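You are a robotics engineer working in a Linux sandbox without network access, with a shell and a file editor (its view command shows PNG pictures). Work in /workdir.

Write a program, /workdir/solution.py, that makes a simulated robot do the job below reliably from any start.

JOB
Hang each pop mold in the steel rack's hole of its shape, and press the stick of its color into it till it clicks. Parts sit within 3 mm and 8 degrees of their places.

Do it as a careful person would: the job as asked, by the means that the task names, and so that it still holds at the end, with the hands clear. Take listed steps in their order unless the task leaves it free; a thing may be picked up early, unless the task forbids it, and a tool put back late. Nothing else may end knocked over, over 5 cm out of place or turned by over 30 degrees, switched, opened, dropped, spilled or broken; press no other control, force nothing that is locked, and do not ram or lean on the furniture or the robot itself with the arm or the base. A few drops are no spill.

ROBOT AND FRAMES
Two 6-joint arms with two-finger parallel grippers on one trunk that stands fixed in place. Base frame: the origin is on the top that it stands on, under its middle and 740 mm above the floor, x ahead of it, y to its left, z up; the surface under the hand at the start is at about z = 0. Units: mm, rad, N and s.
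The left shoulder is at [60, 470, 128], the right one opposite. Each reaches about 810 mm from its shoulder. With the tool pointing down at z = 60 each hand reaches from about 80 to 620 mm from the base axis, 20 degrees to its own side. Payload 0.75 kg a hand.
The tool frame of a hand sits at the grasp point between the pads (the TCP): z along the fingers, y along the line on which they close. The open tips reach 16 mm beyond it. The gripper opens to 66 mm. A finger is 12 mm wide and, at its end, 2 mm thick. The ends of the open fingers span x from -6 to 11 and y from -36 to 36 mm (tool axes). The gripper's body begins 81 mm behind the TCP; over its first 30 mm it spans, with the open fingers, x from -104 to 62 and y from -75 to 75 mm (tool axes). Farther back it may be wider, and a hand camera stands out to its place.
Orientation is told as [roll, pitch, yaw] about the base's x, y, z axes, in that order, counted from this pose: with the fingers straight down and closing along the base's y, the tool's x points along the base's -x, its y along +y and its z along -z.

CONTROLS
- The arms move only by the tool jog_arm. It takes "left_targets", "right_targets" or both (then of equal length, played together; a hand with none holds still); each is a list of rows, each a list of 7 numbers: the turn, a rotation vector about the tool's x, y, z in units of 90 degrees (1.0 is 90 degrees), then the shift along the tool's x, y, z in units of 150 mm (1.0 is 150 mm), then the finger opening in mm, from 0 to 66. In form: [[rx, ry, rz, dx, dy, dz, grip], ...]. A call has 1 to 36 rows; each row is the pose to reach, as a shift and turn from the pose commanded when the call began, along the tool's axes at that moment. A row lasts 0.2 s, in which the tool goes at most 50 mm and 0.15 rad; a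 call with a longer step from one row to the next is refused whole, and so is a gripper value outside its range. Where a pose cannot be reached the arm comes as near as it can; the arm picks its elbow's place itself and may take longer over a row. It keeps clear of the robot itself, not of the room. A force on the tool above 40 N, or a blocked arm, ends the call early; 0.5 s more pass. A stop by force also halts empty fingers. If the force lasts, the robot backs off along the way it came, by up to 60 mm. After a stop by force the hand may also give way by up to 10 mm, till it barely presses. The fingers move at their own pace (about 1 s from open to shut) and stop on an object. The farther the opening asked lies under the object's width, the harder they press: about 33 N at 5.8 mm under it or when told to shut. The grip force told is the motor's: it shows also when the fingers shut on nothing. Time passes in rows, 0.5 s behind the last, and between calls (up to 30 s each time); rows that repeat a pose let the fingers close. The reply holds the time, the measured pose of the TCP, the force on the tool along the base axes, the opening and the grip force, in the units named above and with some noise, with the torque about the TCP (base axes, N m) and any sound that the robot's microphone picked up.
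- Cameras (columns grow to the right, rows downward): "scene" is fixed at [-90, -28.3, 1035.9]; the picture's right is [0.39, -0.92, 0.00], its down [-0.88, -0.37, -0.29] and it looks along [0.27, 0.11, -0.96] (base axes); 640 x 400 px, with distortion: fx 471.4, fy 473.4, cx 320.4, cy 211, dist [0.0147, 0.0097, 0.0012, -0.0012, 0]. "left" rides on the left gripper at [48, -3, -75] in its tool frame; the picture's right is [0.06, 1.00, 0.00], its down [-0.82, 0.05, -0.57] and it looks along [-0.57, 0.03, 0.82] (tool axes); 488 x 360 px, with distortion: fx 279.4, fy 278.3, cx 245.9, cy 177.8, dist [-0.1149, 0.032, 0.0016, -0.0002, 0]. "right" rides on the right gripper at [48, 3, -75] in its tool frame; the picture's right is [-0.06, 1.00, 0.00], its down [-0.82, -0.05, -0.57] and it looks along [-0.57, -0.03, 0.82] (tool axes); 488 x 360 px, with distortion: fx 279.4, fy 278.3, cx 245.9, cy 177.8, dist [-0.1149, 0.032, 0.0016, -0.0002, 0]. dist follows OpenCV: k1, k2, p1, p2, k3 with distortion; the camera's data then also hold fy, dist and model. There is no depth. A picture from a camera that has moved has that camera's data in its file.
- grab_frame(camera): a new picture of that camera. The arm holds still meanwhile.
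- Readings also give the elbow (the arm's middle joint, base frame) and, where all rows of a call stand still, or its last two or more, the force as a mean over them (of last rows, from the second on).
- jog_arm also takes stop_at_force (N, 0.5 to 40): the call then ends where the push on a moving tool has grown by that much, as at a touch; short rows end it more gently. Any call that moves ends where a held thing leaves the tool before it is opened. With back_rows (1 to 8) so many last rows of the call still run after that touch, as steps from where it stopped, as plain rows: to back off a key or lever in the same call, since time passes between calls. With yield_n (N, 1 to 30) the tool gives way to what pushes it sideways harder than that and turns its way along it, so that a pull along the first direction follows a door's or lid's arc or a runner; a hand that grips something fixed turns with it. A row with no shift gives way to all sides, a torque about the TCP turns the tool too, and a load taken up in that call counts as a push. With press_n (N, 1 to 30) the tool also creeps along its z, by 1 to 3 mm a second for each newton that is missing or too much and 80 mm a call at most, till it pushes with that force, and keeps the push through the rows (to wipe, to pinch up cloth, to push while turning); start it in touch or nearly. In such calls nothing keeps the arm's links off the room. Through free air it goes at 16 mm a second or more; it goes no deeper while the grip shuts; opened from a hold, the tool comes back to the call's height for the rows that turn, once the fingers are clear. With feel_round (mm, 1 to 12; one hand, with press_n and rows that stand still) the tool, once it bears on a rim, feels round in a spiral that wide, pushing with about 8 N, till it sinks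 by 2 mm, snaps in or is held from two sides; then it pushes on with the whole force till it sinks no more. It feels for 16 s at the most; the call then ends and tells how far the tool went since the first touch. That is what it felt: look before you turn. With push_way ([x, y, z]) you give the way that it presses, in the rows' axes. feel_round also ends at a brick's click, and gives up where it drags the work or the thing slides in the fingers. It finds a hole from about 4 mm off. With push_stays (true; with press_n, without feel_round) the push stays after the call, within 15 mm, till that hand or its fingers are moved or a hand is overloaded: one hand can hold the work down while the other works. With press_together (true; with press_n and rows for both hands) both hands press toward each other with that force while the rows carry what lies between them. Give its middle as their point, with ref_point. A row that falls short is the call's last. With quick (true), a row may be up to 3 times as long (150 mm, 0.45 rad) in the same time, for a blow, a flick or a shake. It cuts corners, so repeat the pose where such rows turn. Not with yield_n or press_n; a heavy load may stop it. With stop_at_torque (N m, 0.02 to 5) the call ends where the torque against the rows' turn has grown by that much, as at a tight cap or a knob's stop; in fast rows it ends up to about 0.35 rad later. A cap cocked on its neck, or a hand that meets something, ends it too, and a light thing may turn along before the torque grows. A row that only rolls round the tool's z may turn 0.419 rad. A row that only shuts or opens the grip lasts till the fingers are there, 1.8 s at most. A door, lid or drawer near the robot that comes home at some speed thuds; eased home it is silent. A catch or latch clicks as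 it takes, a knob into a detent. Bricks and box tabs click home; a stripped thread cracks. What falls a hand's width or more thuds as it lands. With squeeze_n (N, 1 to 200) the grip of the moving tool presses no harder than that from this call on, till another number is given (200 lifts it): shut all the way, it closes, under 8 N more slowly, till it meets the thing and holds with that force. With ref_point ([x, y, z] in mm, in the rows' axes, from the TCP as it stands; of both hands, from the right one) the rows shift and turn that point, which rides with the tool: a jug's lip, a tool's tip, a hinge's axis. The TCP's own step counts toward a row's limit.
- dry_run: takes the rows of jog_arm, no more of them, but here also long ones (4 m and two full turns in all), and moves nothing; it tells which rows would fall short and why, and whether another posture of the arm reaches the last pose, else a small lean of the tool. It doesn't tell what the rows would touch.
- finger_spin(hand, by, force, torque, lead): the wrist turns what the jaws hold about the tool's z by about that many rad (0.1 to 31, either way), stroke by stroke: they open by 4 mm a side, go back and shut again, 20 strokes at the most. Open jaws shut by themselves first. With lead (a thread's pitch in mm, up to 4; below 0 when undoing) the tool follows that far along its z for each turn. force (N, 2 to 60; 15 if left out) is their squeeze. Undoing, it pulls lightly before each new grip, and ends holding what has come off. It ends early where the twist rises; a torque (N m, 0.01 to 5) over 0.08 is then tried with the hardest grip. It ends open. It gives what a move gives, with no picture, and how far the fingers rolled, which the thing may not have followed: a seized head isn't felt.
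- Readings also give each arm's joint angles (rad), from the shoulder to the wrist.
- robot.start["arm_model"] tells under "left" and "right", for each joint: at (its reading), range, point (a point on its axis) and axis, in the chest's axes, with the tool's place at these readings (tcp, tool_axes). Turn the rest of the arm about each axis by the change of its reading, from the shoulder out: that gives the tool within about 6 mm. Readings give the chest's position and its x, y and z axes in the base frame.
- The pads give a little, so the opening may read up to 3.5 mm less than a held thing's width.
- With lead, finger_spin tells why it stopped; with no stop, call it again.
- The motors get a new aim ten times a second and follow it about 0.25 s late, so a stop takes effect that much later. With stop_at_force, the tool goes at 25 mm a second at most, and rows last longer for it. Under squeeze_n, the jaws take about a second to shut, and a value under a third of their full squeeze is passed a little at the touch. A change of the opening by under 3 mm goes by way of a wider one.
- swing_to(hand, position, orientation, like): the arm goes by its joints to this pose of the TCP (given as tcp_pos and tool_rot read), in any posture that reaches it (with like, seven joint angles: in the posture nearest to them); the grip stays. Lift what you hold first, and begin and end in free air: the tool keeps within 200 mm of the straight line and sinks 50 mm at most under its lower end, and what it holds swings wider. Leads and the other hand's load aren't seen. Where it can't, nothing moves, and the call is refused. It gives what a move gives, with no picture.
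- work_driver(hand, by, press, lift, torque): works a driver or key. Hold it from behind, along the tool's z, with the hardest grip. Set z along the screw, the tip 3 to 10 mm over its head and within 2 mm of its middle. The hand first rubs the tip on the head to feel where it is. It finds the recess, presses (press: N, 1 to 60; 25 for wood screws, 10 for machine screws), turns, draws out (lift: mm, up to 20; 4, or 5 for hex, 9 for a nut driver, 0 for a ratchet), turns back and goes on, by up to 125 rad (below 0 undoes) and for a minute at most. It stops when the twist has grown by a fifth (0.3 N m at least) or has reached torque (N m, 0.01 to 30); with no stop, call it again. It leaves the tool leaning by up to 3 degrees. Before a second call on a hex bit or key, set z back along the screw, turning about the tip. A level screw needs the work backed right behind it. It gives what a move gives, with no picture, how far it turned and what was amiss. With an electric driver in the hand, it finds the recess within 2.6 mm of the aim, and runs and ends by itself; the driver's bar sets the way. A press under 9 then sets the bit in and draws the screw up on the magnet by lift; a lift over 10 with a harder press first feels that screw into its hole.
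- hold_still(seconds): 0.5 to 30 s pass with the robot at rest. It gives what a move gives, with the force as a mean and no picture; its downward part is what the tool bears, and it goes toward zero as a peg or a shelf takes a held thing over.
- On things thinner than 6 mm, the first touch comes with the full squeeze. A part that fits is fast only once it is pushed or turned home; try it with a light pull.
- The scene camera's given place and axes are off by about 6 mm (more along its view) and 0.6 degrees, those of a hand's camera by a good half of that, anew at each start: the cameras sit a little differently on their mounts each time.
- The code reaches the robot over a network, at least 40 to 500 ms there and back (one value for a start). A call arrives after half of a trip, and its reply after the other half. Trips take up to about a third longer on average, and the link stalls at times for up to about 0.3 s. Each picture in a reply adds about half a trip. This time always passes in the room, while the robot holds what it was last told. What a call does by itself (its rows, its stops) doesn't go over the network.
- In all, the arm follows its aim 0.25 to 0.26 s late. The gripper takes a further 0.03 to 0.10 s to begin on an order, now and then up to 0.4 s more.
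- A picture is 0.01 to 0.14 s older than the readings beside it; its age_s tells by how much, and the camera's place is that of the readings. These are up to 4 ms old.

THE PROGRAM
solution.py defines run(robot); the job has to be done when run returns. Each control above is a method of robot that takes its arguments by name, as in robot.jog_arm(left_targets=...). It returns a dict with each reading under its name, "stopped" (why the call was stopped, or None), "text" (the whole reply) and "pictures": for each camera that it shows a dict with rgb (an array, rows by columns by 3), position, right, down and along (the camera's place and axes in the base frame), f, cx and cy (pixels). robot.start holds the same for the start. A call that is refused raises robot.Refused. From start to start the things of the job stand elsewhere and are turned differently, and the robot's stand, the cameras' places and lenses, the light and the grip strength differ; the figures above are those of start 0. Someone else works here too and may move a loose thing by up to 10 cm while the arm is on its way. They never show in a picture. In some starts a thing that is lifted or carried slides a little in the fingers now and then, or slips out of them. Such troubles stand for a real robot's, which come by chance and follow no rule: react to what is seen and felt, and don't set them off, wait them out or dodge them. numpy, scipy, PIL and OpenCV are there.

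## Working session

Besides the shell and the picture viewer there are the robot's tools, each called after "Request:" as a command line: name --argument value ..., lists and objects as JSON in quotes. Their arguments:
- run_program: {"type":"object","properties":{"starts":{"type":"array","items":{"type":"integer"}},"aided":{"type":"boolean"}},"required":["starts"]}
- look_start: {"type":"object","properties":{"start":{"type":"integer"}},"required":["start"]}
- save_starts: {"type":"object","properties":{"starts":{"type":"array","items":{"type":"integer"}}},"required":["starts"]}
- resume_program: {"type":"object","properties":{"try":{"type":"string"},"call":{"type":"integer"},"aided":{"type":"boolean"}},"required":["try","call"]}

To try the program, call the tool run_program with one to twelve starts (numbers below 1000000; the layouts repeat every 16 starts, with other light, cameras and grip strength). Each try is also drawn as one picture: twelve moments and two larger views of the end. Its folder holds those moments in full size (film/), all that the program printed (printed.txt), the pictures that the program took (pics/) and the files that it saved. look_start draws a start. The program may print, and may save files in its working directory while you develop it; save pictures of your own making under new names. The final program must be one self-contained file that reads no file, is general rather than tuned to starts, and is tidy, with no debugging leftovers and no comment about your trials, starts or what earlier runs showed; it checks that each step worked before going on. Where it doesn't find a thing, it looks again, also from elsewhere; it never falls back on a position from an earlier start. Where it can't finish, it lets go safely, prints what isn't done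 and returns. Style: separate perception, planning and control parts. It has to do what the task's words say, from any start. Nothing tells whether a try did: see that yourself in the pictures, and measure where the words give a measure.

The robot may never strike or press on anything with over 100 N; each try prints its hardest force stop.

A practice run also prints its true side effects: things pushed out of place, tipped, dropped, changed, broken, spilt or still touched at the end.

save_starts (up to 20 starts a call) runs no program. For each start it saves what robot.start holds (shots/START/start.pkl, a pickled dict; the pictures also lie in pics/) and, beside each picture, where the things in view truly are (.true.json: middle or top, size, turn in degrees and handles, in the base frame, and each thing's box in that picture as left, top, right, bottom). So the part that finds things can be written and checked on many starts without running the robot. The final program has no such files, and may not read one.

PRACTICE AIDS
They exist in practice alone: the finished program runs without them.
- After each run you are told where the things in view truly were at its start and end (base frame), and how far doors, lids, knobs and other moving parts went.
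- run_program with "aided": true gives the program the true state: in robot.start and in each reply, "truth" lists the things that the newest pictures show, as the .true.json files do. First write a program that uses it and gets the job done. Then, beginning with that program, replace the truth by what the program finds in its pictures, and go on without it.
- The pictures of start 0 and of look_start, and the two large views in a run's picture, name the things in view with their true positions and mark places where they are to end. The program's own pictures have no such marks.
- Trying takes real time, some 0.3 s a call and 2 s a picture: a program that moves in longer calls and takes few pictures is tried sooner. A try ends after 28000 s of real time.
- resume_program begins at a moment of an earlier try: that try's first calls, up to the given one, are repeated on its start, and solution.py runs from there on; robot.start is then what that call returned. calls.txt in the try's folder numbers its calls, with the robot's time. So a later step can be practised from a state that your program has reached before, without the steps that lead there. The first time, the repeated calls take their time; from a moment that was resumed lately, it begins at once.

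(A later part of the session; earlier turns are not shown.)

```bash
cd /workdir; cat src/i_job.py
```

```text
# =====================================================================================
# Control: looking and moving with the room in mind
# =====================================================================================

def trace(*words):
    pass


class Worker:
    """Moves one arm at a time along planned paths, and takes pictures with true camera poses."""

    SWINGS = ((0, 0), (0.9, -1.0), (0.5, 0.9))      # ways to park the arms, which hide different spots

    def __init__(self, robot):
        self.rig, self.world = Rig(robot), World()
        self.lenses = {hand: View(robot.start["pictures"][hand]) for hand in HANDS}
        seats = {hand: inverse(self.rig.read(hand)) @ self.lenses[hand].told for hand in HANDS}
        self.calibration = Calibration(self.rig.arms, seats)
        self.planner = Planner(self.calibration, self.world, self.can_reach)
        self.scene_error = np.eye(4)
        for hand, view in self.lenses.items():
            fit = fit_fingers(view, self.rig.read(hand), self.rig.gap(hand))
            if fit.quality > 0.5:
                self.calibration.add_fingers(hand, view.pose, fit)

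    def tool(self, hand):
        return self.calibration.tool(hand, self.rig.joints(hand))

    def path_to(self, hand, goal):
        return self.planner.path(hand, self.rig.joints(hand), goal, self.rig.gap(hand))

    def can_reach(self, hand, postures):
        return self.rig.allows(hand, postures) and self.path_to(hand, postures[0]) is not None

    def hands_for(self, spot):
        """Both hands, the one with the nearer shoulder first."""
        return sorted(HANDS, key=lambda hand: np.linalg.norm(self.rig.arms[hand].shoulder[:2] - spot[:2]))

    def posed(self, hand, view):
        """Give a hand's picture the camera's true pose, and what screens it."""
        tool, hold = self.tool(hand), self.world.hold
        view.pose = tool @ self.calibration.seat(hand)
        view.screens = [(tool, solid, 2.0) for solid in finger_solids(self.rig.gap(hand))]
        view.load = (tool @ inverse(hold.grasp), hold.part.solids) if hold and hold.hand == hand else None
        return view

    def view(self, hand):
        return self.posed(hand, View(self.rig.picture(hand)))

    def scene_views(self):
        """Pictures of the whole table, each with the arms parked in another way."""
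        for swings in self.SWINGS:
            for hand, swing in zip(HANDS, swings):
                self.park(hand, swing)
            view = View(self.rig.picture("scene"))
            view.pose = self.scene_error @ view.told
            yield view

    def look_at(self, hand, points, slant, like=None, **options):
        """A picture of some points from a posture near `like`, or None if the hand cannot get one."""
        like = self.rig.joints(hand) if like is None else like
        goal = self.planner.look(hand, self.posed(hand, self.lenses[hand]), points, like, slant * DEG,
                                 self.rig.gap(hand), **options)
        if goal is None or self.path_to(hand, goal) is None:
            return None
        self.travel(hand, goal)
        return self.view(hand)

    def park(self, hand, swing=0.0):
        arm = self.rig.arms[hand]
        tool = shift(*arm.shoulder) @ turn_z(-arm.side * swing) @ shift(210, -20 * arm.side, 190) @ DOWN
        goal = self.calibration.joints(hand, tool)
        if self.rig.miss(hand, goal) > 30:
            self.travel(hand, goal, alone=False)

    def travel(self, hand, goal, alone=True):
        """Go to a posture by a free path. The other arm is parked first."""
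        if alone:
            self.park(other(hand))
        corners = self.path_to(hand, goal)
        if corners is None:
            raise Setback(f"there is no free path for the {hand} arm")
        try:
            self.rig.follow(hand, self.planner.steps(hand, corners, 30, 0.1))
        except Setback:
            self.planner.caution = min(self.planner.caution + 6, 18)
            raise

    def travel_to(self, hand, tool):
        """Go to a true tool pose by a free path."""
        goal = self.calibration.joints(hand, tool)
        if not np.isfinite(goal).all():
            raise Setback(f"the {hand} arm does not reach so far")
        self.travel(hand, goal)
        self.rig.settle(hand, goal, 3)

    def glide(self, hand, tool):
        """Move the tool in a straight line to a true pose; gives the posture for that pose."""
        start = self.tool(hand)
        distance, angle = apart(start, tool)
        shares = np.linspace(0, 1, int(max(distance / 9, angle / 0.06)) + 2)
        q, leeway = self.planner.postures(hand, np.array([between(start, tool, share) for share in shares]))
        if leeway.min() < -0.08:
            raise Setback(f"the {hand} arm cannot go straight there")
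        self.rig.follow(hand, q)
        return q[-1]

    def advance(self, hand, tool, tolerance):
        """Glide a short way and settle; tells whether nothing was in the way."""
        way = unit(tool[:3, 3] - self.tool(hand)[:3, 3])
        goal = self.glide(hand, tool)
        first = (tool - self.tool(hand))[:3, 3] @ way
        if (tool - self.tool(hand))[:3, 3] @ way < 7:
            self.rig.settle(hand, goal, tolerance)
        trace("    adv", first, (self.tool(hand) - tool)[:3, 3], self.rig.miss(hand, goal))
        return (tool - self.tool(hand))[:3, 3] @ way < 3.5

    def withdraw(self, hand, width):
        """Open the fingers a little, draw them back, and open them wide."""
        self.rig.grip(hand, width + SPARE)
        self.glide(hand, self.tool(hand) @ shift(0, 0, -BACK_OFF))
        self.rig.grip(hand, OPEN)


# =====================================================================================
# The job: finding things
# =====================================================================================

class Finder(Worker):
    """Keeps the world up to date by taking the right pictures."""

    def get_to_know_room(self):
        """Find the furniture, calibrate on the rack, and then find the parts roughly."""
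        world, found = self.world, set()
        world.survey_furniture(View(self.rig.robot.start["pictures"]["scene"]))
        for view in self.scene_views():
            found |= world.survey_furniture(view, found)
            if {"rack", "block", "leaflet"} <= found:
                break
        if "rack" not in world.furniture:
            raise Setback("the rack was not found")
        self.calibration.rack_stands_at(world.furniture["rack"])
        for hand in self.hands_for(world.furniture["rack"][:3, 3]):
            self.calibrate(hand)
        self.align_scene()
        for view in self.scene_views():
            world.survey_from_afar(view)
            if len(world.poses) == len(PARTS):
                break
        trace("room", {name: pose[:2, 3] for name, pose in world.furniture.items()}, self.scene_error[:3, 3],
              {part.name: (pose[:3, 3], round(lean(pose) / DEG)) for part, pose in world.poses.items()})

    def calibrate(self, hand):
        """Show the rack to a hand from several postures, and solve for what the readings miss."""
        calibration, taken, good, misses = self.calibration, [], 0, 0
        while good < 7 and len(taken) < 14:
            goal = self.planner.calibration_look(hand, taken, first=good < 2)
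            if goal is None:
                break
            taken.append(goal)
            try:
                self.travel(hand, goal)
            except Setback:
                continue
            view, rack = self.view(hand), calibration.rack
            fit = fit_plate(view, RACK_EDGES, rack, near(rack, 2 * DEG, 10), (8, 6, 4, 3, 2, 2))
            if good < 2 or fit.quality < 0.75:
                fit = find_rack_near(view, rack, 60 if good < 2 else 120)
            trace("cal", hand, fit.count, fit.quality, to_step(inverse(rack) @ fit.pose) / np.repeat([DEG, 1], 3))
            if fit.quality < 0.7 or fit.support < 70:
                misses += 1
                if misses % 2 == 0 and self.refind_rack():
                    calibration.rack_stands_at(self.world.furniture["rack"])
                continue
            if good and np.linalg.norm(fit.pose[:2, 3] - rack[:2, 3]) > (12 if good >= 3 else 25):
                calibration.rack_stands_at(fit.pose)
            calibration.add_rack(hand, self.rig.joints(hand), view.pose, fit)
            calibration.solve()
            self.world.furniture["rack"] = calibration.rack
            good += 1
        trace("calibrated", calibration.rack[:3, 3], calibration.errors[hand] / np.r_[[DEG] * 9, [1] * 3, [DEG] * 3, [1] * 3])
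        if good < 3:
            raise Setback(f"the {hand} hand got no good look at the rack")

    def align_scene(self):
        """Put the scene camera's pose right, by where it shows the rack."""
        rack = self.calibration.rack
        seen = next((pose for pose in map(find_rack, self.scene_views()) if pose is not None), rack)
        if np.all(np.array(apart(seen, rack)) < (35, 4 * DEG)):
            self.scene_error = rack @ inverse(seen)
        self.world.furniture["rack"] = seen
        self.world.furniture = {name: self.scene_error @ pose for name, pose in self.world.furniture.items()}

    def refind_rack(self):
        """Look for the rack from afar; tells whether it has been moved."""
        pose = next((pose for pose in map(self.world.rack_from_afar, self.scene_views()) if pose is not None), None)
        trace("refind rack", None if pose is None else apart(pose, self.world.furniture["rack"]))
        if pose is None or np.all(np.array(apart(pose, self.world.furniture["rack"])) < (6, 2.5 * DEG)):
            return False
        self.world.move_rack(pose)
        return True

    def find(self, part):
        """Measure a loose part from close by. It is sought all over the table if it is not where it was."""
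        world = self.world
        last = world.poses[part][:3, 3] if part in world.poses else world.furniture["rack"][:3, 3]
        if part in world.poses and self.examine(part):
            return
        for view in itertools.chain(self.scene_views(), self.sweep(last)):
            for _ in range(3):
                world.survey_from_afar(view)
                for twin in world.loose(part.colour):
                    if part not in world.poses and twin in world.poses and twin not in world.measured:
                        self.examine(twin)           # from afar, one may have been taken for the other
                if part in world.poses and self.examine(part):
                    return
        raise Impasse(f"the {part.name} was not found")

    def sweep(self, start):
        """Pictures from high above spots all over the table, beginning near one."""
        spots = np.array(list(itertools.product(range(-20, 520, 160), range(-450, 451, 180), [20.0])))
        for spot in sorted(spots, key=lambda spot: np.linalg.norm(spot - start)):
            for hand in self.hands_for(spot):
                view = self.look_at(hand, ring(ellipse(60, corners=8), 0) + spot, 10, distances=(260, 320))
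                if view is not None:
                    yield view
                    break

    def examine(self, part):
        """Look closely where a part is thought to be; tells whether it was seen, there or nearby."""
        world, pose = self.world, self.world.poses[part]
        upright_stick = isinstance(part, Stick) and lean(pose) < 30 * DEG
        for hand, slant in itertools.product(self.hands_for(pose[:3, 3]), (35 if upright_stick else 5, 25)):
            view = self.look_at(hand, carry(pose, part.hull), slant, without=[part])
            if view is not None:
                if part in world.survey_closely(view):
                    trace("found", part.name, hand, world.poses[part][:3, 3], round(lean(world.poses[part]) / DEG))
                    return True
                if part not in world.poses or not world.unexplained(view, part.colour, [], 0).any():
                    break
        trace("not found", part.name, pose[:3, 3])
        world.dead_ends.append((part, pose[:3, 3]))
        world.forget(part)
        return False

    def inspect(self, part, hands):
        """Look closely at a part that should be home; tells whether it is about there."""
        for _ in range(2):
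            for hand, slant in itertools.product(hands, (15, 30) if isinstance(part, Mold) else (42, 28)):
                view = self.look_at(hand, carry(self.world.poses[part], part.crown), slant, without=[part])
                if view is not None and self.world.sight_seated(view, part):
                    trace("seated", part.name, hand, self.world.misfit(part) / (1, 1, DEG, DEG))
                    return True
            trace("not seated", part.name)
            if not self.refind_rack():
                break
        return False

    def sight_home(self, part, hand, hover):
        """With a part in hand, measure its hole or its mold from near the pose that the hand will hover at."""
        world, mold = self.world, MOLDS[part.colour]
        options = dict(like=self.calibration.joints(hand, hover), turn=moved(hover, -hover[:3, 3]))
        for slant in (15, 32):
            before = world.home(part)
            if part is mold:
                points = carry(world.furniture["rack"], HOLE_EDGES[part.colour].points)
                view = self.look_at(hand, points, slant, without=["rack"], **options)
                seen = view is not None and world.sight_hole(view, part.colour)
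            else:
                view = self.look_at(hand, carry(world.poses[mold], mold.crown), slant, without=[mold], **options)
                seen = view is not None and world.sight_seated(view, mold)
            trace("  home seen", seen, (world.home(part) - before)[:3, 3])
            if seen:
                return
        self.refind_rack()
        raise Setback(f"the place for the {part.name} is not where it was")


# =====================================================================================
# The job: bringing the parts home
# =====================================================================================

class Job(Finder):
    """Molds first, in the leaflet's order, then the sticks."""

    ROUNDS, TRIES = 3, 10
    SEEN_WITHIN = {Mold: (6, 3, 5 * DEG, 8 * DEG), Stick: (8, 7, 8 * DEG, np.pi)}      # see World.misfit
    MISHAPS = (Setback, ValueError, cv2.error)

    def __init__(self, robot):
        super().__init__(robot)
        self.clicked = set()         # sticks that were heard to click
        self.hands = {}              # part -> both hands, the one that put it home first
        self.reasons = {}            # part -> what last went wrong with it

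    def do(self):
        world = self.world
        self.get_to_know_room()
        for _ in range(self.ROUNDS):
            for part in [*MOLDS.values(), *PARTS]:
                if part not in world.placed and (isinstance(part, Mold) or MOLDS[part.colour] in world.placed):
                    self.bring_home(part)
            for colour in COLOURS:
                top = STICKS[colour] if world.seated(STICKS[colour]) else MOLDS[colour]
                if top in world.placed and not self.attempt(top, self.confirm, top):
                    world.placed.discard(top)
            if len(world.placed) == len(PARTS):
                break
            world.dead_ends.clear()

    def attempt(self, part, step, *arguments):
        """Do a step and give what it gives; if it goes wrong, note why and give None."""
        try:
            return step(*arguments)
        except self.MISHAPS as mishap:
            trace("SETBACK", part and part.name, repr(mishap))
            self.reasons[part] = mishap
            return None

    def bring_home(self, part):
        """Take and put a part until it is seen to be home, or there is no way on."""
        shunned, clicks = [], self.rig.clicks
        self.planner.caution = 0
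        for _ in range(self.TRIES):
            done = self.attempt(part, self.next_move, part, shunned)
            if done:
                self.world.placed.add(part)
                return
            if done is None:
                self.attempt(None, self.recover)
            if isinstance(part, Stick) and self.rig.clicks > clicks:
                self.clicked.add(part)
            if done is None and isinstance(self.reasons[part], Impasse):
                break
        self.free_hands()

    def next_move(self, part, shunned):
        """Tells whether a part is home; if it is not, moves it one leg nearer."""
        world = self.world
        if world.hold is None:
            in_rack = world.seated(part) and self.inspect(part, self.hands_to_see(part))
            if in_rack and self.is_home(part):
                return True
            if part in self.clicked:
                raise Impasse(f"the {part.name} has clicked, but was not seen in its place")
            if not in_rack:
                self.find(part)
                if self.is_home(part):
                    return True
            self.pick(part, shunned)
        if world.hold is not None:
            self.put(shunned)
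        return False

    def hands_to_see(self, part):
        return self.hands.get(part) or self.hands_for(self.world.home(part)[:3, 3])

    def is_home(self, part):
        """A mold is home if it is seen to be. A stick must also have clicked, which tells more than a picture can."""
        return self.fits(part) and (isinstance(part, Mold) or part in self.clicked)

    def fits(self, part):
        return (self.world.misfit(part) < self.SEEN_WITHIN[type(part)]).all()

    def confirm(self, part):
        return self.inspect(part, self.hands_to_see(part)) and self.is_home(part)

    # ---------------------------------------------------------------------------------
    # Taking

    def pick(self, part, shunned):
        """Grasp a part and lift it. A stick that already sits in its mold is pressed instead."""
        world, rig = self.world, self.rig
        leg = self.planner.route(part, shunned)
        if leg is None:
            raise Impasse(f"there is no way to take the {part.name}")
        hand, tool = leg.hand, leg.start @ leg.grasp
        trace("pick", part.name, hand, "slant", round(180 - lean(tool) / DEG), "tilt", round(180 - lean(leg.grasp) / DEG),
              leg.width, "to", leg.place[:3, 3], round(lean(leg.place) / DEG), leg.home)
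        shunned.append((hand, tool))
        self.travel_to(hand, tool @ shift(0, 0, -BACK_OFF))
        self.last_look(hand, part)
        tool = moved(tool, (world.poses[part] - leg.start)[:3, 3])
        rig.grip(hand, leg.width + SPARE)
        try:
            self.reach_round(hand, part, tool)
            hold = self.close_on(leg, part)
        except Setback:
            self.withdraw(hand, leg.width)
            raise
        in_mold = isinstance(part, Stick) and leg.home and self.fits(part)
        world.forget(part)
        world.hold = hold
        if in_mold:
            place = moved(leg.place, (tool @ inverse(leg.grasp) - leg.place)[:3, 3])
            self.glide(hand, place @ hold.grasp)
            self.press(place)
            self.release(leg.place)
        else:
            self.glide(hand, moved(tool, (0, 0, LIFT)))
            self.check_hold()

    def last_look(self, hand, part):
        """See that a part is still in front of the fingers, and measure it from there."""
        world, view, before = self.world, self.view(hand), self.world.poses[part]
        if world.seated(part):
            world.sight_seated(view, part)
        elif part not in world.survey_closely(view) and not bears_out(view, part, before):
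            raise Setback(f"the {part.name} is not where it was")
        if part not in world.poses or not alike(before, world.poses[part], 7, 12 * DEG):
            raise Setback(f"the {part.name} has moved")
        trace("  last look", to_step(inverse(before) @ world.poses[part]) / np.repeat([DEG, 1], 3))

    def reach_round(self, hand, part, tool):
        """Bring the open fingers round a part, with one more look just before."""
        self.rig.settle(hand, self.glide(hand, tool @ shift(0, 0, -26)), 1.5)
        pose = self.world.poses[part]
        if not bears_out(self.view(hand), part, pose, self.world.screens(pose[:3, 3], [part])):
            raise Setback(f"the {part.name} is no longer in front of the fingers")
        if not (self.advance(hand, tool @ shift(0, 0, -12), 1.6) and self.advance(hand, tool, 1.0)):
            raise Setback(f"the fingers did not get round the {part.name}")

    def close_on(self, leg, part):
        """Shut the fingers. Their gap tells whether they hold the part, and across which of its sides."""
        self.rig.grip(leg.hand, 0)
        trace("  gripped", self.rig.gap(leg.hand))
        sides = [(leg.width, leg.grasp)]
        for halves in (HANDLE_HALF, BLADE_HALF):
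            if leg.width / 2 in halves:
                sides.append((2 * sum(halves) - leg.width, turn_z(np.pi / 2) @ leg.grasp))
        for width, grasp in sides:
            if -4.5 < self.rig.gap(leg.hand) - width < (3 if isinstance(part, Stick) else 4):
                return Hold(leg.hand, part, grasp, width)
        raise Setback(f"the fingers did not close on the {part.name}")

    def check_hold(self):
        """Measure how the part sits in the fingers, or find that it has left them."""
        world, hold = self.world, self.world.hold
        tool, view = self.tool(hold.hand), self.view(hold.hand)
        view.load = None
        pose, empty = tool @ inverse(hold.grasp), self.rig.gap(hold.hand) < min(hold.width - 5, 6)
        grasp = None if empty else measure_grasp(view, tool, hold)
        trace("  hold", self.rig.gap(hold.hand), None if grasp is None else to_step(inverse(grasp) @ hold.grasp) / np.repeat([DEG, 1], 3))
        if grasp is not None:
            hold.grasp = grasp
        elif empty or not bears_out(view, hold.part, pose):
            if self.rig.gap(hold.hand) > 6:
                self.lay_down()
                raise Setback(f"the {hold.part.name} sat askew in the fingers")
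            home = world.home(hold.part)
            below = moved(hold.part.rests[0][1], (*pose[:2, 3], 0))
            world.note(hold.part, home if np.linalg.norm((pose - home)[:2, 3]) < 15 else below, measured=False)
            world.hold = None
            self.rig.grip(hold.hand, OPEN)
            raise Setback(f"the {hold.part.name} is not in the fingers")

    # ---------------------------------------------------------------------------------
    # Putting

    def put(self, shunned):
        """Put the held part home, or down where it can be taken in a better way."""
        world, hold = self.world, self.world.hold
        hand, part = hold.hand, hold.part
        leg = self.planner.route(part, shunned) if hold.refusals < 2 else None
        if leg is None:
            self.lay_down()
            return
        place = leg.place
        trace("put", part.name, place[:3, 3], leg.home)
        if leg.home:
            twist = inverse(world.home(part)) @ place
            self.sight_home(part, hand, moved(place @ hold.grasp, (0, 0, LIFT)))
            place = world.home(part) @ twist
        self.travel_to(hand, moved(place @ hold.grasp, (0, 0, LIFT)))
        self.check_hold()
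        if not np.all(np.array(apart(leg.grasp, hold.grasp)) < (12, 10 * DEG)):
            raise Setback(f"the {part.name} has slid in the fingers")
        if not leg.home:
            self.set_down(place)
            return
        self.hands[part] = [hand, other(hand)]
        if isinstance(part, Mold):
            self.lower(place, ((70, 0.9), (57, 1.5), (42, 1.5), (27, 1.2), (13, 1.0), (0.5, 1.0)))
        else:
            self.lower(place, ((56, 1.5), (42, 1.6), (27, 1.6), (13, 1.2), (7.5, 0.5)))
            self.glide(hand, moved(place @ hold.grasp, (0, 0, 2)))
            self.press(place)
        self.release(place)

    def lower(self, place, stations):
        """Lower the held part to heights above a place, each within a tolerance; the first one is in free air.

        It is lifted again if it meets anything.
        """
        hold = self.world.hold
        (height, tolerance), *rest_of_way = stations
        self.rig.settle(hold.hand, self.glide(hold.hand, moved(place @ hold.grasp, (0, 0, height))), tolerance)
        for height, tolerance in rest_of_way:
            if not self.advance(hold.hand, moved(place @ hold.grasp, (0, 0, height)), tolerance):
                hold.refusals += 1
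                self.glide(hold.hand, moved(place @ hold.grasp, (0, 0, LIFT)))
                raise Setback(f"the {hold.part.name} met something on its way down")

    def set_down(self, place):
        """Lower the held part till it touches the table, and let go."""
        hold = self.world.hold
        self.lower(place, ((48, 4), (30, 1.6)))
        for height, tolerance in ((14, 1.6), (0.5, 1.2)):
            if not self.advance(hold.hand, moved(place @ hold.grasp, (0, 0, height)), tolerance):
                self.rig.push(hold.hand, 1)
                break
        self.release(place)

    def lay_down(self):
        """Set the held part down anywhere there is room."""
        hold, place = self.world.hold, self.planner.resting_place()
        trace("lay down", hold.part.name, None if place is None else place[:3, 3])
        if place is None:
            raise Impasse(f"there is no room to set down the {hold.part.name}")
        self.travel_to(hold.hand, moved(place @ hold.grasp, (0, 0, LIFT)))
        self.set_down(place)

    def press(self, place):
        """Press the held stick into its mold, harder and harder till it clicks; then ease off."""
        rig, hold, clicks = self.rig, self.world.hold, self.rig.clicks

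        def height():
            return (self.tool(hold.hand) - place @ hold.grasp)[2, 3]

        trace("  pre-press", (self.tool(hold.hand) - place @ hold.grasp)[:3, 3], rig.state[f"{hold.hand}_contact_force"])
        for force in (8, 13, 19, 26):
            on_rim = force > 8 and height() > PLUG_DEPTH - 2
            rig.push(hold.hand, force, **(dict(feel_round=4) if on_rim else {}))
            trace("  press", force, on_rim, (self.tool(hold.hand) - place @ hold.grasp)[:3, 3], rig.state[f"{hold.hand}_contact_force"], rig.state.get("heard"), rig.state["stopped"])
            if rig.clicks > clicks or height() < -6:
                break
        rig.push(hold.hand, 1)
        trace("  eased", (self.tool(hold.hand) - place @ hold.grasp)[:3, 3], rig.state[f"{hold.hand}_contact_force"])

    def release(self, place):
        hold, self.world.hold = self.world.hold, None
        self.world.note(hold.part, place, measured=True)
        self.withdraw(hold.hand, hold.width)

    # ---------------------------------------------------------------------------------
    # When something has gone wrong

    def recover(self):
        """Raise a hand that is still low, see whether it holds what it held, and open an empty one."""
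        for hand in HANDS:
            tool, hold = self.tool(hand), self.world.hold
            holding = hold is not None and hold.hand == hand
            if holding:
                self.rig.grip(hand, 0)
                lowest = carry(tool @ inverse(hold.grasp), hold.part.hull)[:, 2].min()
                if lowest < LIFT - 15:
                    self.glide(hand, moved(tool, (0, 0, LIFT - lowest)))
                self.check_hold()
            else:
                if self.planner.clearance(hand, self.rig.joints(hand)[None], self.rig.gap(hand))[0] < 8:
                    self.glide(hand, tool @ shift(0, 0, -40))
                self.rig.grip(hand, OPEN)

    def free_hands(self):
        """Set down what is held, if anything."""
        for _ in range(3):
            if self.world.hold is not None:
                self.attempt(None, self.lay_down)
            if self.world.hold is not None:
                self.attempt(None, self.recover)

    def wind_up(self):
        """Leave the hands empty and clear of the work, and print what is not done."""
        self.free_hands()
        for hand in HANDS:
            self.attempt(None, self.park, hand)
        for part in PARTS:
            if part not in self.world.placed:
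                reason = f" ({self.reasons[part]})" if part in self.reasons else ""
                print(f"Not done: the {part.name} was not seen in its place{reason}.")


def run(robot):
    job = Job(robot)
    try:
        job.do()
    except Job.MISHAPS as mishap:
        print(f"Stopped early: {mishap}.")
    finally:
        job.wind_up()
```

```bash
cd /workdir; cat src/g_planning.py src/h_control.py
```

```text
# =====================================================================================
# Planning: grasps
# =====================================================================================

BACK_OFF = 70.0        # a grasp is approached along the fingers, from so far
LIFT = 88.0            # a part is lifted and lowered upright, by so much: a little over a mold's height
SPARE = 15.0           # the fingers open by so much more than what they take


@dataclass
class Grasps:
    """Poses of the tool in a part's frame, with the width held and a cost."""
    poses: np.ndarray
    widths: np.ndarray
    costs: np.ndarray

    @property
    def tilts(self):
        """How far the fingers point away from the part's foot or blade."""
        return np.arccos(np.clip(-self.poses[:, 2, 2], -1, 1))


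def grasps_of(part):
    """All ways to pinch a part across its axis, at any roll that its flats allow and any tilt."""
    found = []

    def add(height, rolls, tilts, width, beyond, cost):
        for roll, tilt in itertools.product(rolls, sorted({*tilts, *(-tilt for tilt in tilts)})):
            reach = beyond[1] + (beyond[0] - beyond[1]) * abs(np.cos(tilt * DEG))
            pose = (shift(0, 0, height) @ turn_z(roll * DEG) @ turn_y(np.pi + tilt * DEG)
                    @ shift(-PINCH[0], 0, reach - FINGERTIP))
            found.append((pose, width, cost))

    if isinstance(part, Mold):
        add(-7, range(0, 360, 15), (0, 14, 28, 42, 60, 82), 2 * COLLAR_RADIUS, (7, 9), 0)
        add(-55, range(0, 360, 30), (82, 105, 125, 145), 34, (9, 9), 2)
    else:
        for rolls, axis in (((90, 270), 0), ((0, 180), 1)):
            add(25, rolls, (0, 12, 20, 28, 36, 45, 60, 72, 84, 96, 108), 2 * HANDLE_HALF[axis], (13, 7), 0)
            add(-33, rolls, (84, 100, 116, 132), 2 * BLADE_HALF[axis], (7, 7), 2 + axis)
    poses, widths, costs = (np.array(column) for column in zip(*found))
    fingers, radii = gripper_beads(widths + SPARE)
    points = carry(poses, fingers).reshape(-1, 3)
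    gaps = np.min([solid.distance(points, 30) for solid in part.solids], axis=0).reshape(len(poses), -1) - radii
    free = gaps.min(1) > 2.5
    return Grasps(poses[free], widths[free], costs[free])


def resting_ways(part, stage):
    """Poses in which a part can be set down, each with a cost. Later stages offer more."""
    if isinstance(part, Mold):
        return [(part.standing, 0)][:stage] + [(part.lying @ roll, 2) for roll in HEADINGS[::2] if stage == 2]
    lying = list(zip(part.on_blade + part.on_handle, (0, 1.5, 0, 1)))[:2 * stage]
    return [(pose @ turn_z(flip), cost) for pose, cost in lying for flip in (0, np.pi)]


def squared_up(part, pose):
    """A measured pose as plans take it: just on the table, and a stick rolled as closing fingers will roll it."""
    if (pose - rest(part, pose))[2, 3] < 4:
        pose = rest(part, pose)
    if isinstance(part, Mold) or lean(pose) < 30 * DEG:
        return pose
    roll = np.arctan2(pose[2, 0], pose[2, 1])
    return pose @ turn_z(np.round(roll / (np.pi / 2)) * np.pi / 2 - roll)


# =====================================================================================
# Planning: what touches what
# =====================================================================================

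def gripper_beads(gaps):
    """Balls that cover the hand, in the tool's frame, for each finger gap: their middles and radii."""
    finger = [(x0 + (x1 - x0) * (FINGERTIP - z) / 66.5, y0 + (y1 - y0) * (FINGERTIP - z) / 66.5, z, 0)
              for z in (FINGERTIP, 8, -2, -14, -28, -42)
              for x0, x1, y0, y1 in ((7.5, 21, 0, 0), (7.5, 21, 1.6, 31), (-2.3, -26, 0, 7), (-2.3, -26, 1.6, 31))]
    finger += [(x, 19, z, 18) for x in (-12, 12) for z in (-50, -70)]
    body = [(x, y, -98, 20) for x in (-15, 15) for y in (-60, -30, 0, 30, 60)]
    body += [(x, y, z, 24) for x in (-88, -55, 44) for y in (-14, 14) for z in (-98, -135)]
    body += [(48, 0, -80, 18), (0, 0, -140, 52), (0, 0, -195, 50)]
    beads = np.array(finger + [(x, -y, z, r) for x, y, z, r in finger] + body, float)
    sides = np.repeat([0.5, -0.5, 0], [len(finger), len(finger), len(body)])
    points = np.tile(beads[:, :3], (len(gaps), 1, 1))
    points[..., 1] += np.asarray(gaps)[:, None] * sides
    return points, beads[:, 3]


class Planner:
    """Chooses postures and paths for one arm at a time, while the other is parked."""

    LINK_RADIUS = 44.0
    HORIZON = 40.0

    def __init__(self, calibration, world, allows):
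        self.calibration, self.world = calibration, world
        self.allows = allows         # whether a hand can get from where it is to some postures
        self.caution = 0.0           # more room to keep, after a move has gone wrong
        self.grasps = {part: grasps_of(part) for part in PARTS}

    def postures(self, hand, tools):
        """Joint angles for tool poses, and how far each is from being unusable."""
        q = self.calibration.joints(hand, tools)
        return q, self.calibration.arms[hand].leeway(q)

    def beads(self, hand, tools, gaps, loaded=True):
        """Balls that cover the hand and its load at each tool pose: their middles and radii."""
        hold = self.world.hold
        points, radii = gripper_beads(np.broadcast_to(gaps, len(tools)))
        points = carry(tools, points)
        if loaded and hold and hold.hand == hand:
            points = np.concatenate([points, carry(tools @ inverse(hold.grasp), hold.part.hull)], axis=1)
            radii = np.r_[radii, np.full(len(hold.part.hull), 2.0)]
        return points, radii

    def clearance(self, hand, q, gaps, without=(), loaded=True):
        """How near the arm and its load come to anything, for each posture."""
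        arm = self.calibration.arms[hand]
        upper, fore, tools = self.calibration.links(hand, q)
        points, radii = self.beads(hand, tools, gaps, loaded)
        along = np.clip(np.einsum("nij,nj->ni", points - arm.shoulder, upper[:, :3, 2]), 0, arm.upper)
        own = np.linalg.norm(points - arm.shoulder - along[..., None] * upper[:, None, :3, 2], axis=2)
        own = (own - radii - self.LINK_RADIUS).min(1)
        spine = np.array([(0, 0, z) for z in (0, 50, 100, 150, 200, 250)], float)
        points = np.concatenate([points, carry(upper, spine[3:]), carry(fore, spine)], axis=1)
        radii = np.r_[radii, np.full(9, self.LINK_RADIUS)]
        room = np.minimum(np.minimum(points[..., 2], 740 - points[..., 0]), self.world.wall - points[..., 1])
        gaps = np.minimum((room - radii).min(1), own)
        low, high = (points - radii[:, None]).min(1), (points + radii[:, None]).max(1)
        for pose, solid in [*self.world.solids(without), PARKED[other(hand)]]:
            corners = carry(pose, solid.corners)
            close = ((low - self.HORIZON < corners.max(0)) & (high + self.HORIZON > corners.min(0))).all(1)
            if close.any():
                local = carry(inverse(pose), points[close].reshape(-1, 3))
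                distances = solid.distance(local, 2 * self.HORIZON).reshape(close.sum(), -1)
                gaps[close] = np.minimum(gaps[close], (distances - radii).min(1))
        return np.minimum(gaps, self.HORIZON)

    # ---------------------------------------------------------------------------------
    # Paths

    def steps(self, hand, corners, pace, turn):
        """Postures along straight lines in joint space, at most so far apart at the tool."""
        out = [np.asarray(corners[0])[None]]
        for a, b in zip(corners, corners[1:]):
            tools = self.calibration.tool(hand, np.linspace(a, b, 13))
            distance, angle = np.max([apart(*pair) for pair in zip(tools, tools[1:])], axis=0) * 12
            out.append(np.linspace(a, b, int(max(distance / pace, angle / turn)) + 2)[1:])
        return np.concatenate(out)

    def path(self, hand, start, goal, gap):
        """The corners of a path between two postures that keeps clear of everything, or None.

        It also keeps above the height of a mold, wherever one may have been moved to.
        """
        def shortfall(values, wanted, slope):
            rise = slope * np.arange(len(values)) - 1
            return (np.minimum(wanted, np.minimum(values[0] + rise, values[-1] + rise[::-1])) - values).max()

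        best, least = None, np.inf
        for vias in self._detours(hand, start, goal):
            corners = [start, *vias, goal]
            q = self.steps(hand, corners, 12, 0.1)
            gaps = self.clearance(hand, q, gap)
            points, radii = self.beads(hand, self.calibration.tool(hand, q), gap)
            flaw = max(shortfall(gaps, 22 + self.caution, 2.0), shortfall((points[..., 2] - radii).min(1), LIFT, 2.0) / 4)
            if flaw <= 0:
                return corners
            if flaw < least and gaps.min() > min(5, gaps[0] - 3, gaps[-1] - 3):
                best, least = corners, flaw
        return best

    def _detours(self, hand, start, goal):
        def usable(tools):
            q, leeway = self.postures(hand, np.asarray(tools))
            return list(q[leeway > 0.02])

        def above(q):
            tool = self.calibration.tool(hand, q)
            inward = unit((self.calibration.arms[hand].shoulder - tool[:3, 3]) * [1, 1, 0])
            return [[via] for via in usable([moved(tool, inward * drawn + (0, 0, raised))
                                             for raised, drawn in ((50, 0), (110, 0), (110, 70), (40, 70))])]

        side = self.calibration.arms[hand].side
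        hubs = usable([shift(x, y * side, z) @ DOWN for x, y, z in
                       ((280, 250, 260), (260, 400, 300), (330, 150, 220), (200, 200, 280))])
        middles = [[]] + [[np.r_[hub[:5], roll]] for hub in hubs for roll in (start[5], goal[5])]
        choices = [a + b + c for a, b, c in itertools.product([[]] + above(start), middles, [[]] + above(goal))]
        return sorted(choices, key=lambda vias: np.abs(np.diff([start, *vias, goal], axis=0))[:, :5].sum())[:120]

    # ---------------------------------------------------------------------------------
    # Places to look from

    def viewpoints(self, hand, target, distances, turns, columns=(0.0,)):
        """Usable postures that put the target in the free upper band of the hand's picture."""
        seat = self.calibration.seat(hand)
        tools = []
        for column, distance in itertools.product(columns, distances):
            aim = carry(seat, distance * unit(np.array([[column, -0.33, 1]])))[0]
            tools.append(shift(*target) @ turns @ shift(*-aim))
        tools = np.concatenate(tools)
        q, leeway = self.postures(hand, tools)
        usable = (leeway > 0.1) & (tools[:, 2, 3] > 130)
        return q[usable], tools[usable] @ seat

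    def look(self, hand, view, points, like, slant, gap, without=(), distances=(175, 220), turn=None):
        """A posture close to `like` that shows the points well, from about that slant off the vertical.

        The view lends its lens and its screens; turn is a tool orientation to try before the usual ones.
        """
        target = points.mean(0)
        turns = LOOK_TURNS if turn is None else np.concatenate([[turn], LOOK_TURNS])
        columns = (0.0, -0.45, 0.45) if view.load else (0.0,)
        q, cameras = self.viewpoints(hand, target, distances, turns, columns)
        sights = cameras[:, :3, 3] - target
        costs = (((np.arccos(unit(sights)[:, 2]) - slant) / (18 * DEG)) ** 2 + np.linalg.norm(sights, axis=1) / 120
                 + np.abs(q - like) @ [2, 2, 2, 1, 1, 0.6])
        order = np.argsort(costs)[:400]
        gaps = self.clearance(hand, q[order], gap)
        screens = self.world.screens(target, without)
        best, least = None, np.inf
        for index in order[gaps > 18 + self.caution][:120]:
            if costs[index] > least:
                break
            hidden = 1 - view.moved_to(cameras[index]).unscreened(points, np.eye(4), screens).mean()
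            if costs[index] + 10 * hidden < least and hidden < 0.7:
                best, least = q[index], costs[index] + 10 * hidden
        return best

    def calibration_look(self, hand, taken, first):
        """A posture that shows the rack and differs most from those taken; the first ones keep well away."""
        rack = self.world.furniture["rack"]
        targets = carry(rack, np.array([[x, 0, 0] for x in (-70, 0, 70)], float))
        found = [self.viewpoints(hand, target, (270,) if first else (185, 240), LOOK_TURNS) for target in targets]
        q, cameras = (np.concatenate(column) for column in zip(*found))
        eyes = carry(inverse(rack), cameras[:, :3, 3])
        crosswise = np.abs(cameras[:, :3, 0] @ rack[:3, 0])
        good = (np.abs(eyes[:, 1]) < 0.75 * eyes[:, 2]) & (crosswise > (0.8 if first else 0.4))
        good[good] = self.clearance(hand, q[good], OPEN) > (38 if first else 25)
        if not good.any():
            return None
        q, eyes = q[good], eyes[good]
        novelty = np.min([np.abs(q - before) @ [2, 2, 2, 2, 2, 0.5] for before in taken] + [np.full(len(q), 3.0)], axis=0)
        return q[np.argmax(novelty - np.linalg.norm(eyes[:, :2], axis=1) / (60 if first else 400))]

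    # ---------------------------------------------------------------------------------
    # Getting a part home, if need be by setting it down and taking it anew

    def route(self, part, shunned=()):
        """The next leg for a part, or None if there is no way. shunned holds (hand, tool pose) that have failed."""
        best = None
        for stage, good_enough in enumerate((5.0, 30.0, np.inf)):
            found = self._route(part, self._stopovers(part, resting_ways(part, stage)), shunned)
            if found and (best is None or found[0] < best[0]):
                best = found
            if best and best[0] < good_enough:
                break

    def resting_place(self):
        """Where to set down the held part, in whatever way it is held; None if there is no room."""
        hold = self.world.hold
        hanging = rest(hold.part, DOWN @ inverse(hold.grasp))
        hanging[:2, 3] = 0
        ways = resting_ways(hold.part, 2) + [(moved(hanging, (0, 0, height)), 10 + height) for height in (0, 10, 25)]
        places, costs = self._stopovers(hold.part, ways)
        grasps = Grasps(hold.grasp[None], np.array([hold.width]), np.zeros(1))
        costs = costs + self._reach_costs(hold.hand, places, grasps, ())[:, 0]
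        usable = np.flatnonzero(np.isfinite(costs))
        costs[usable] += self._crowding_costs(hold.hand, hold.part, places[usable] @ hold.grasp,
                                              np.full(len(usable), hold.width))
        return places[costs.argmin()] if np.isfinite(costs).any() else None

    def _stopovers(self, part, ways):
        """Poses on free spots of the table for some ways to rest, and a cost for each."""
        if not ways:
            return np.zeros((0, 4, 4)), np.zeros(0)
        spots = np.array(list(itertools.product(range(40, 500, 15), range(-450, 451, 15), [15.0])))
        room = np.min([solid.distance(carry(inverse(pose), spots + (0, 0, z)), 100)
                       for pose, solid in self.world.solids([part]) for z in (0, 40)], axis=0)
        needed = 40 if len(ways) == 1 else 58
        chosen = []
        for index in np.argsort(np.abs(spots[:, 1]) / 8 - np.minimum(room, 100)):
            if room[index] > needed and all(np.linalg.norm(spots[index] - spots[i]) > 50 for i in chosen):
                chosen.append(index)
        chosen = chosen[:40 if len(ways) < 9 else 14]
        poses = [shift(*spots[i, :2], 0) @ HEADINGS[::2] @ way for i in chosen for way, _ in ways]
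        costs = [cost + 3 * max(0, 1 - (room[i] - needed) / 40) for i in chosen for _, cost in ways]
        return np.array(poses).reshape(-1, 4, 4), np.repeat(costs, 12)

    def _route(self, part, stopovers, shunned):
        """Cheapest chain of legs, by dynamic programming; collisions are checked only where they matter."""
        hold, grasps = self.world.hold, self.grasps[part]
        homes = self.world.home(part) @ turn_z(np.arange(part.symmetry) * 2 * np.pi / part.symmetry)
        start = np.eye(4) if hold else squared_up(part, self.world.poses[part])
        if hold:
            grasps = Grasps(np.concatenate([[hold.grasp], grasps.poses]),
                            np.r_[hold.width, grasps.widths], np.r_[0, grasps.costs])
        places = np.concatenate([[start], homes, stopovers[0]])
        is_home = (np.arange(len(places)) >= 1) & (np.arange(len(places)) <= len(homes))
        fee = np.r_[np.inf, np.full(len(homes), np.inf), 4 + stopovers[1]]
        costs = np.array([self._reach_costs(hand, places, grasps, shunned) for hand in HANDS])
        costs[:, is_home] += np.where(grasps.tilts < 47 * DEG, (grasps.tilts / (32 * DEG)) ** 2, np.inf)
        checked = np.isinf(costs)
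        if hold:
            costs[:, 0], checked[:, 0] = np.inf, True
            costs[HANDS.index(hold.hand), 0, 0] = 0
        vetoes = 0
        while vetoes < 60:
            to_go = np.where(is_home, 0, np.inf)
            so_far = np.where(np.arange(len(places)) == 0, 0, np.inf)
            for _ in range(3 if len(stopovers[0]) else 1):
                onward = (costs + to_go[:, None]).min(1)
                to_go = np.where(is_home, 0, fee + (costs + onward[:, None]).min((0, 2)))
                held = (costs + so_far[:, None]).min(1)
                so_far[1:] = (fee + (costs + held[:, None]).min((0, 2)))[1:]
            total = (costs[:, 0] + onward).min()
            if np.isinf(total):
                break
            through = costs + np.minimum(so_far[:, None] + onward[:, None], held[:, None] + to_go[:, None])
            through[checked] = np.inf
            if through.min() <= total + 1e-6:
                next_up = np.argpartition(through.ravel(), min(400, through.size - 1))[:400]
                sides, rows, columns = np.unravel_index(next_up[np.isfinite(through.ravel()[next_up])], costs.shape)
                for side, hand in enumerate(HANDS):
                    k, g = rows[sides == side], columns[sides == side]
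                    costs[side, k, g] += self._crowding_costs(hand, part, places[k] @ grasps.poses[g], grasps.widths[g])
                    checked[side, k, g] = True
                continue
            side, g = np.unravel_index((costs[:, 0] + onward).argmin(), onward.shape)
            k = (costs[side, :, g] + to_go).argmin()
            barred = [end for end in ([k] if hold else [0, k])
                      if not self._allowed(HANDS[side], places[end] @ grasps.poses[g])]
            if not barred:
                return total, Leg(HANDS[side], start, grasps.poses[g], grasps.widths[g], places[k], bool(is_home[k]))
            costs[side, barred] += 0.5
            costs[side, barred, g] = np.inf
            vetoes += 1
        return None

    def _allowed(self, hand, tool):
        """Whether the hand can come down to a pose, and a little nearer to the arm's foot."""
        inward = 4 * unit((self.calibration.arms[hand].shoulder - tool[:3, 3]) * [1, 1, 0])
        way = [moved(tool, (0, 0, share * LIFT)) for share in (1, 0.5, 0)] + [moved(tool, inward)]
        return self.allows(hand, self.calibration.joints(hand, np.array(way)))

    def _reach_costs(self, hand, places, grasps, shunned):
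        """For each place and grasp: how awkward it is for the arm, whatever stands in the way."""
        slant = np.arccos(np.clip(-places[:, 2, :3] @ grasps.poses[:, :3, 2].T, -1, 1))
        askew = np.abs(places[:, 2, :3] @ grasps.poses[:, :3, 1].T)
        k, g = np.nonzero((slant < 63 * DEG) & (askew < 0.35))
        tools = places[k] @ grasps.poses[g]
        q, leeway = self.postures(hand, np.array([tools, tools @ shift(0, 0, -BACK_OFF), moved(tools, (0, 0, LIFT))]))
        usable = (leeway.min(0) > 0.06) & (np.abs(q - q[0]).max((0, 2)) < 0.9)
        cost = (grasps.costs[g] + (slant[k, g] / (42 * DEG)) ** 2 + (askew[k, g] / 0.2) ** 2
                + 1.5 * np.clip(1 - leeway.min(0) / 0.35, 0, 1) ** 2 + 0.03 * np.abs(np.nan_to_num(q[0, :, 5])))
        for side, failed in shunned:
            nearness = np.linalg.norm(tools[:, :3, 3] - failed[:3, 3], axis=1) / 25
            nearness += np.linalg.norm(tools[:, :3, :3] - failed[:3, :3], axis=(1, 2)) / 0.6
            cost += 5 * np.clip(1 - nearness, 0, 1) * (side == hand)
        costs = np.full(slant.shape, np.inf)
        costs[k[usable], g[usable]] = cost[usable]
        return costs

    def _crowding_costs(self, hand, part, tools, widths):
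        """What the open hand's nearness to other things adds, as it comes to these poses and leaves them."""
        if not len(tools):
            return np.zeros(0)
        poses = [tools, *(tools @ shift(0, 0, -share * BACK_OFF) for share in (0.4, 1)),
                 *(moved(tools, (0, 0, share * LIFT)) for share in (0.4, 1))]
        q, _ = self.postures(hand, np.concatenate(poses))
        gaps = np.tile(np.minimum(widths + SPARE, OPEN), len(poses))
        room = self.clearance(hand, np.nan_to_num(q), gaps, [part], loaded=False).reshape(len(poses), -1).min(0)
        return np.where(room > 1.5, 3 * np.clip(1 - room / 14, 0, 1) ** 2, np.inf)


@dataclass
class Leg:
    """One move of a part: which hand takes it from where and how, and where it puts it."""
    hand: str
    start: np.ndarray
    grasp: np.ndarray
    width: float
    place: np.ndarray
    home: bool


LOOK_TURNS = np.array([turn_z(yaw * DEG) @ turn_y(pitch * DEG) @ turn_x(roll * DEG) @ DOWN
                       for yaw in range(0, 360, 20) for pitch in (-30, -12, 5, 18, 35) for roll in (-25, 0, 25)])


# =====================================================================================
# Control: moving the soft arms
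# =====================================================================================

class Setback(Exception):
    """A step did not work out. The job looks again and tries anew."""


class Impasse(Setback):
    """A step cannot be done as things stand. The job turns to another part first."""


class Rig:
    """The robot's controls, in terms of postures.

    The joints stick until their aim is some way ahead. So each move leads every joint by that
    much, and takes the lead back once the joint is there. A joint that has moved comes to rest a
    little off at random, so fine corrections move as few joints as will do.
    """

    STICTION = np.array([4.7, 0.0, 6.5, 1.3, 1.3, 3.2]) * 1e-3
    STICTION_PER_REACH = np.array([0, 2.2e-5, 0, 0, 0, 0])
    SCATTER = 2.5e-3
    JOINT_CHOICES = np.array(list(itertools.product((0, 1), repeat=6)))[1:]
    MARKS = np.array([[0, 0, 0], [0, 0, 60], [25, 0, 30], [-25, 0, 30]], float)
    ROWS = 25

    def __init__(self, robot):
        self.robot, self.state = robot, robot.start
        chest = np.array(self.state["chest position"], float)
        self.arms = {hand: Kinematics(self.state["arm_model"][hand], chest) for hand in HANDS}
        self.opening = {hand: OPEN for hand in HANDS}
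        self.clicks = 0

    def read(self, hand):
        """The tool's pose as the motors tell it."""
        roll, pitch, yaw = self.state[f"{hand}_tool_rot"]
        return shift(*self.state[f"{hand}_tcp_pos"]) @ turn_z(yaw) @ turn_y(pitch) @ turn_x(roll) @ DOWN

    def joints(self, hand):
        """The joint readings; those reckoned from the tool's pose are the finer ones."""
        coarse = np.array(self.state[f"{hand}_joint angles"])[Kinematics.JOINTS]
        fine = self.arms[hand].solve(self.read(hand))
        return fine if (np.abs(fine - coarse) < 0.05).all() else coarse

    def gap(self, hand):
        return self.state[f"{hand}_finger_gap"]

    def listen(self, reply):
        self.clicks += any(word in str(reply.get("heard")) for word in ("snap", "click"))
        return reply

    def picture(self, camera):
        return self.listen(self.robot.grab_frame(camera=camera))["pictures"][camera]

    def rows(self, hand, changes):
        """The robot's rows for changes of the tool's pose, with no jump where they pass a half turn."""
        steps = np.array([to_step(change) for change in changes])
        for before, turn in zip(steps[:, :3], steps[1:, :3]):
            if before @ turn < -4:
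                turn *= 1 - 2 * np.pi / np.linalg.norm(turn)
        rows = np.c_[steps / np.repeat([np.pi / 2, 150], 3), np.full(len(steps), self.opening[hand])]
        return {f"{hand}_targets": rows.tolist()}

    def jog(self, hand, changes, **options):
        """Play changes of the tool's pose, each counted from where the call begins."""
        try:
            self.state = self.listen(self.robot.jog_arm(**self.rows(hand, changes), **options))
        except self.robot.Refused as refusal:
            raise Setback(f"the {hand} arm refused a move: {refusal}") from None
        return self.state

    def allows(self, hand, postures):
        """Whether the robot lets the arm come by these postures to the last one, so near its own body."""
        way = np.vstack([np.linspace(self.joints(hand), postures[0], 16)[1:-1], postures])
        changes = inverse(self.read(hand)) @ self.arms[hand].tool(way)
        try:
            verdict = self.robot.dry_run(**self.rows(hand, changes))["text"]
        except self.robot.Refused:
            return True
        return not ("body" in verdict and f" {len(way)} (" in verdict)

    def play(self, hand, postures):
        """Go through postures, one a row."""
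        arm, start = self.arms[hand], self.joints(hand)
        reach = np.linalg.norm((arm.tool(postures[-1])[:3, 3] - arm.shoulder)[:2])
        lead, aims, stiction = np.zeros(6), [], self.STICTION + self.STICTION_PER_REACH * reach
        for step, posture in zip(np.diff([start, *postures], axis=0), postures):
            lead = np.where(np.abs(step) * len(postures) > 5e-4, np.sign(step) * stiction, lead)
            aims.append(posture + lead)
        tools = arm.tool(np.array([start, *aims, aims[-1], aims[-1], postures[-1]]))
        stopped = self.jog(hand, inverse(tools[0]) @ tools[1:])["stopped"]
        if stopped:
            raise Setback(f"the {hand} arm was stopped: {stopped}")

    def marks(self, hand, q):
        """Where points round the fingertips are, scaled so that a difference's norm is a mean distance.

        Height counts half: parts are taken and put from above.
        """
        return (carry(self.arms[hand].tool(q), self.MARKS) * (0.5, 0.5, 0.25)).reshape(*q.shape[:-1], -1)

    def miss(self, hand, goal):
        return np.linalg.norm(self.marks(hand, goal) - self.marks(hand, self.joints(hand)))

    def follow(self, hand, postures):
        """Go along a path of postures that begins at the present one."""
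        for first in range(1, len(postures), self.ROWS):
            stretch = postures[first:first + self.ROWS]
            drift = self.joints(hand) - postures[first - 1]
            fading = np.clip(1 - np.arange(1, len(stretch) + 1) / min(len(stretch), 5), 0, 1)
            self.play(hand, stretch + drift * fading[:, None])
            if self.miss(hand, stretch[-1]) > 30:
                raise Setback(f"the {hand} arm fell short")

    def settle(self, hand, goal, tolerance):
        """Nudge the arm onto a nearby posture. It gives up before the nudges add up to a push."""
        nudged = 0
        for _ in range(6):
            now = self.joints(hand)
            error = self.marks(hand, goal) - self.marks(hand, now)
            if np.linalg.norm(error) < tolerance or np.linalg.norm(nudged) > 3.5:
                return
            slopes = (self.marks(hand, now + 1e-3 * np.eye(6)) - self.marks(hand, now)).T / 1e-3
            choices = slopes * self.JOINT_CHOICES[:, None]
            steps = np.linalg.pinv(choices, rcond=1e-2) @ error
            expected = ((steps @ slopes.T - error) ** 2).sum(1) + ((choices * self.SCATTER) ** 2).sum((1, 2))
            self.play(hand, np.linspace(now, now + steps[expected.argmin()], int(np.linalg.norm(error) / 10) + 2)[1:])
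            nudged = nudged + slopes @ steps[expected.argmin()] - (self.marks(hand, self.joints(hand))
                                                                   - self.marks(hand, now))

    def push(self, hand, force, **options):
        """Press straight down with that force."""
        self.jog(hand, [np.eye(4)] * 7, press_n=force, push_way=(-self.read(hand)[2, :3]).tolist(), **options)

    def grip(self, hand, opening):
        """Move the fingers and wait till they rest."""
        self.opening[hand] = float(np.clip(opening, 0, OPEN))
        for _ in range(3):
            before = self.gap(hand)
            if abs(before - self.opening[hand]) < 1.5 and opening > 0:
                break
            self.jog(hand, [np.eye(4)] * 2)
            if abs(self.gap(hand) - before) < 0.5:
                break
```

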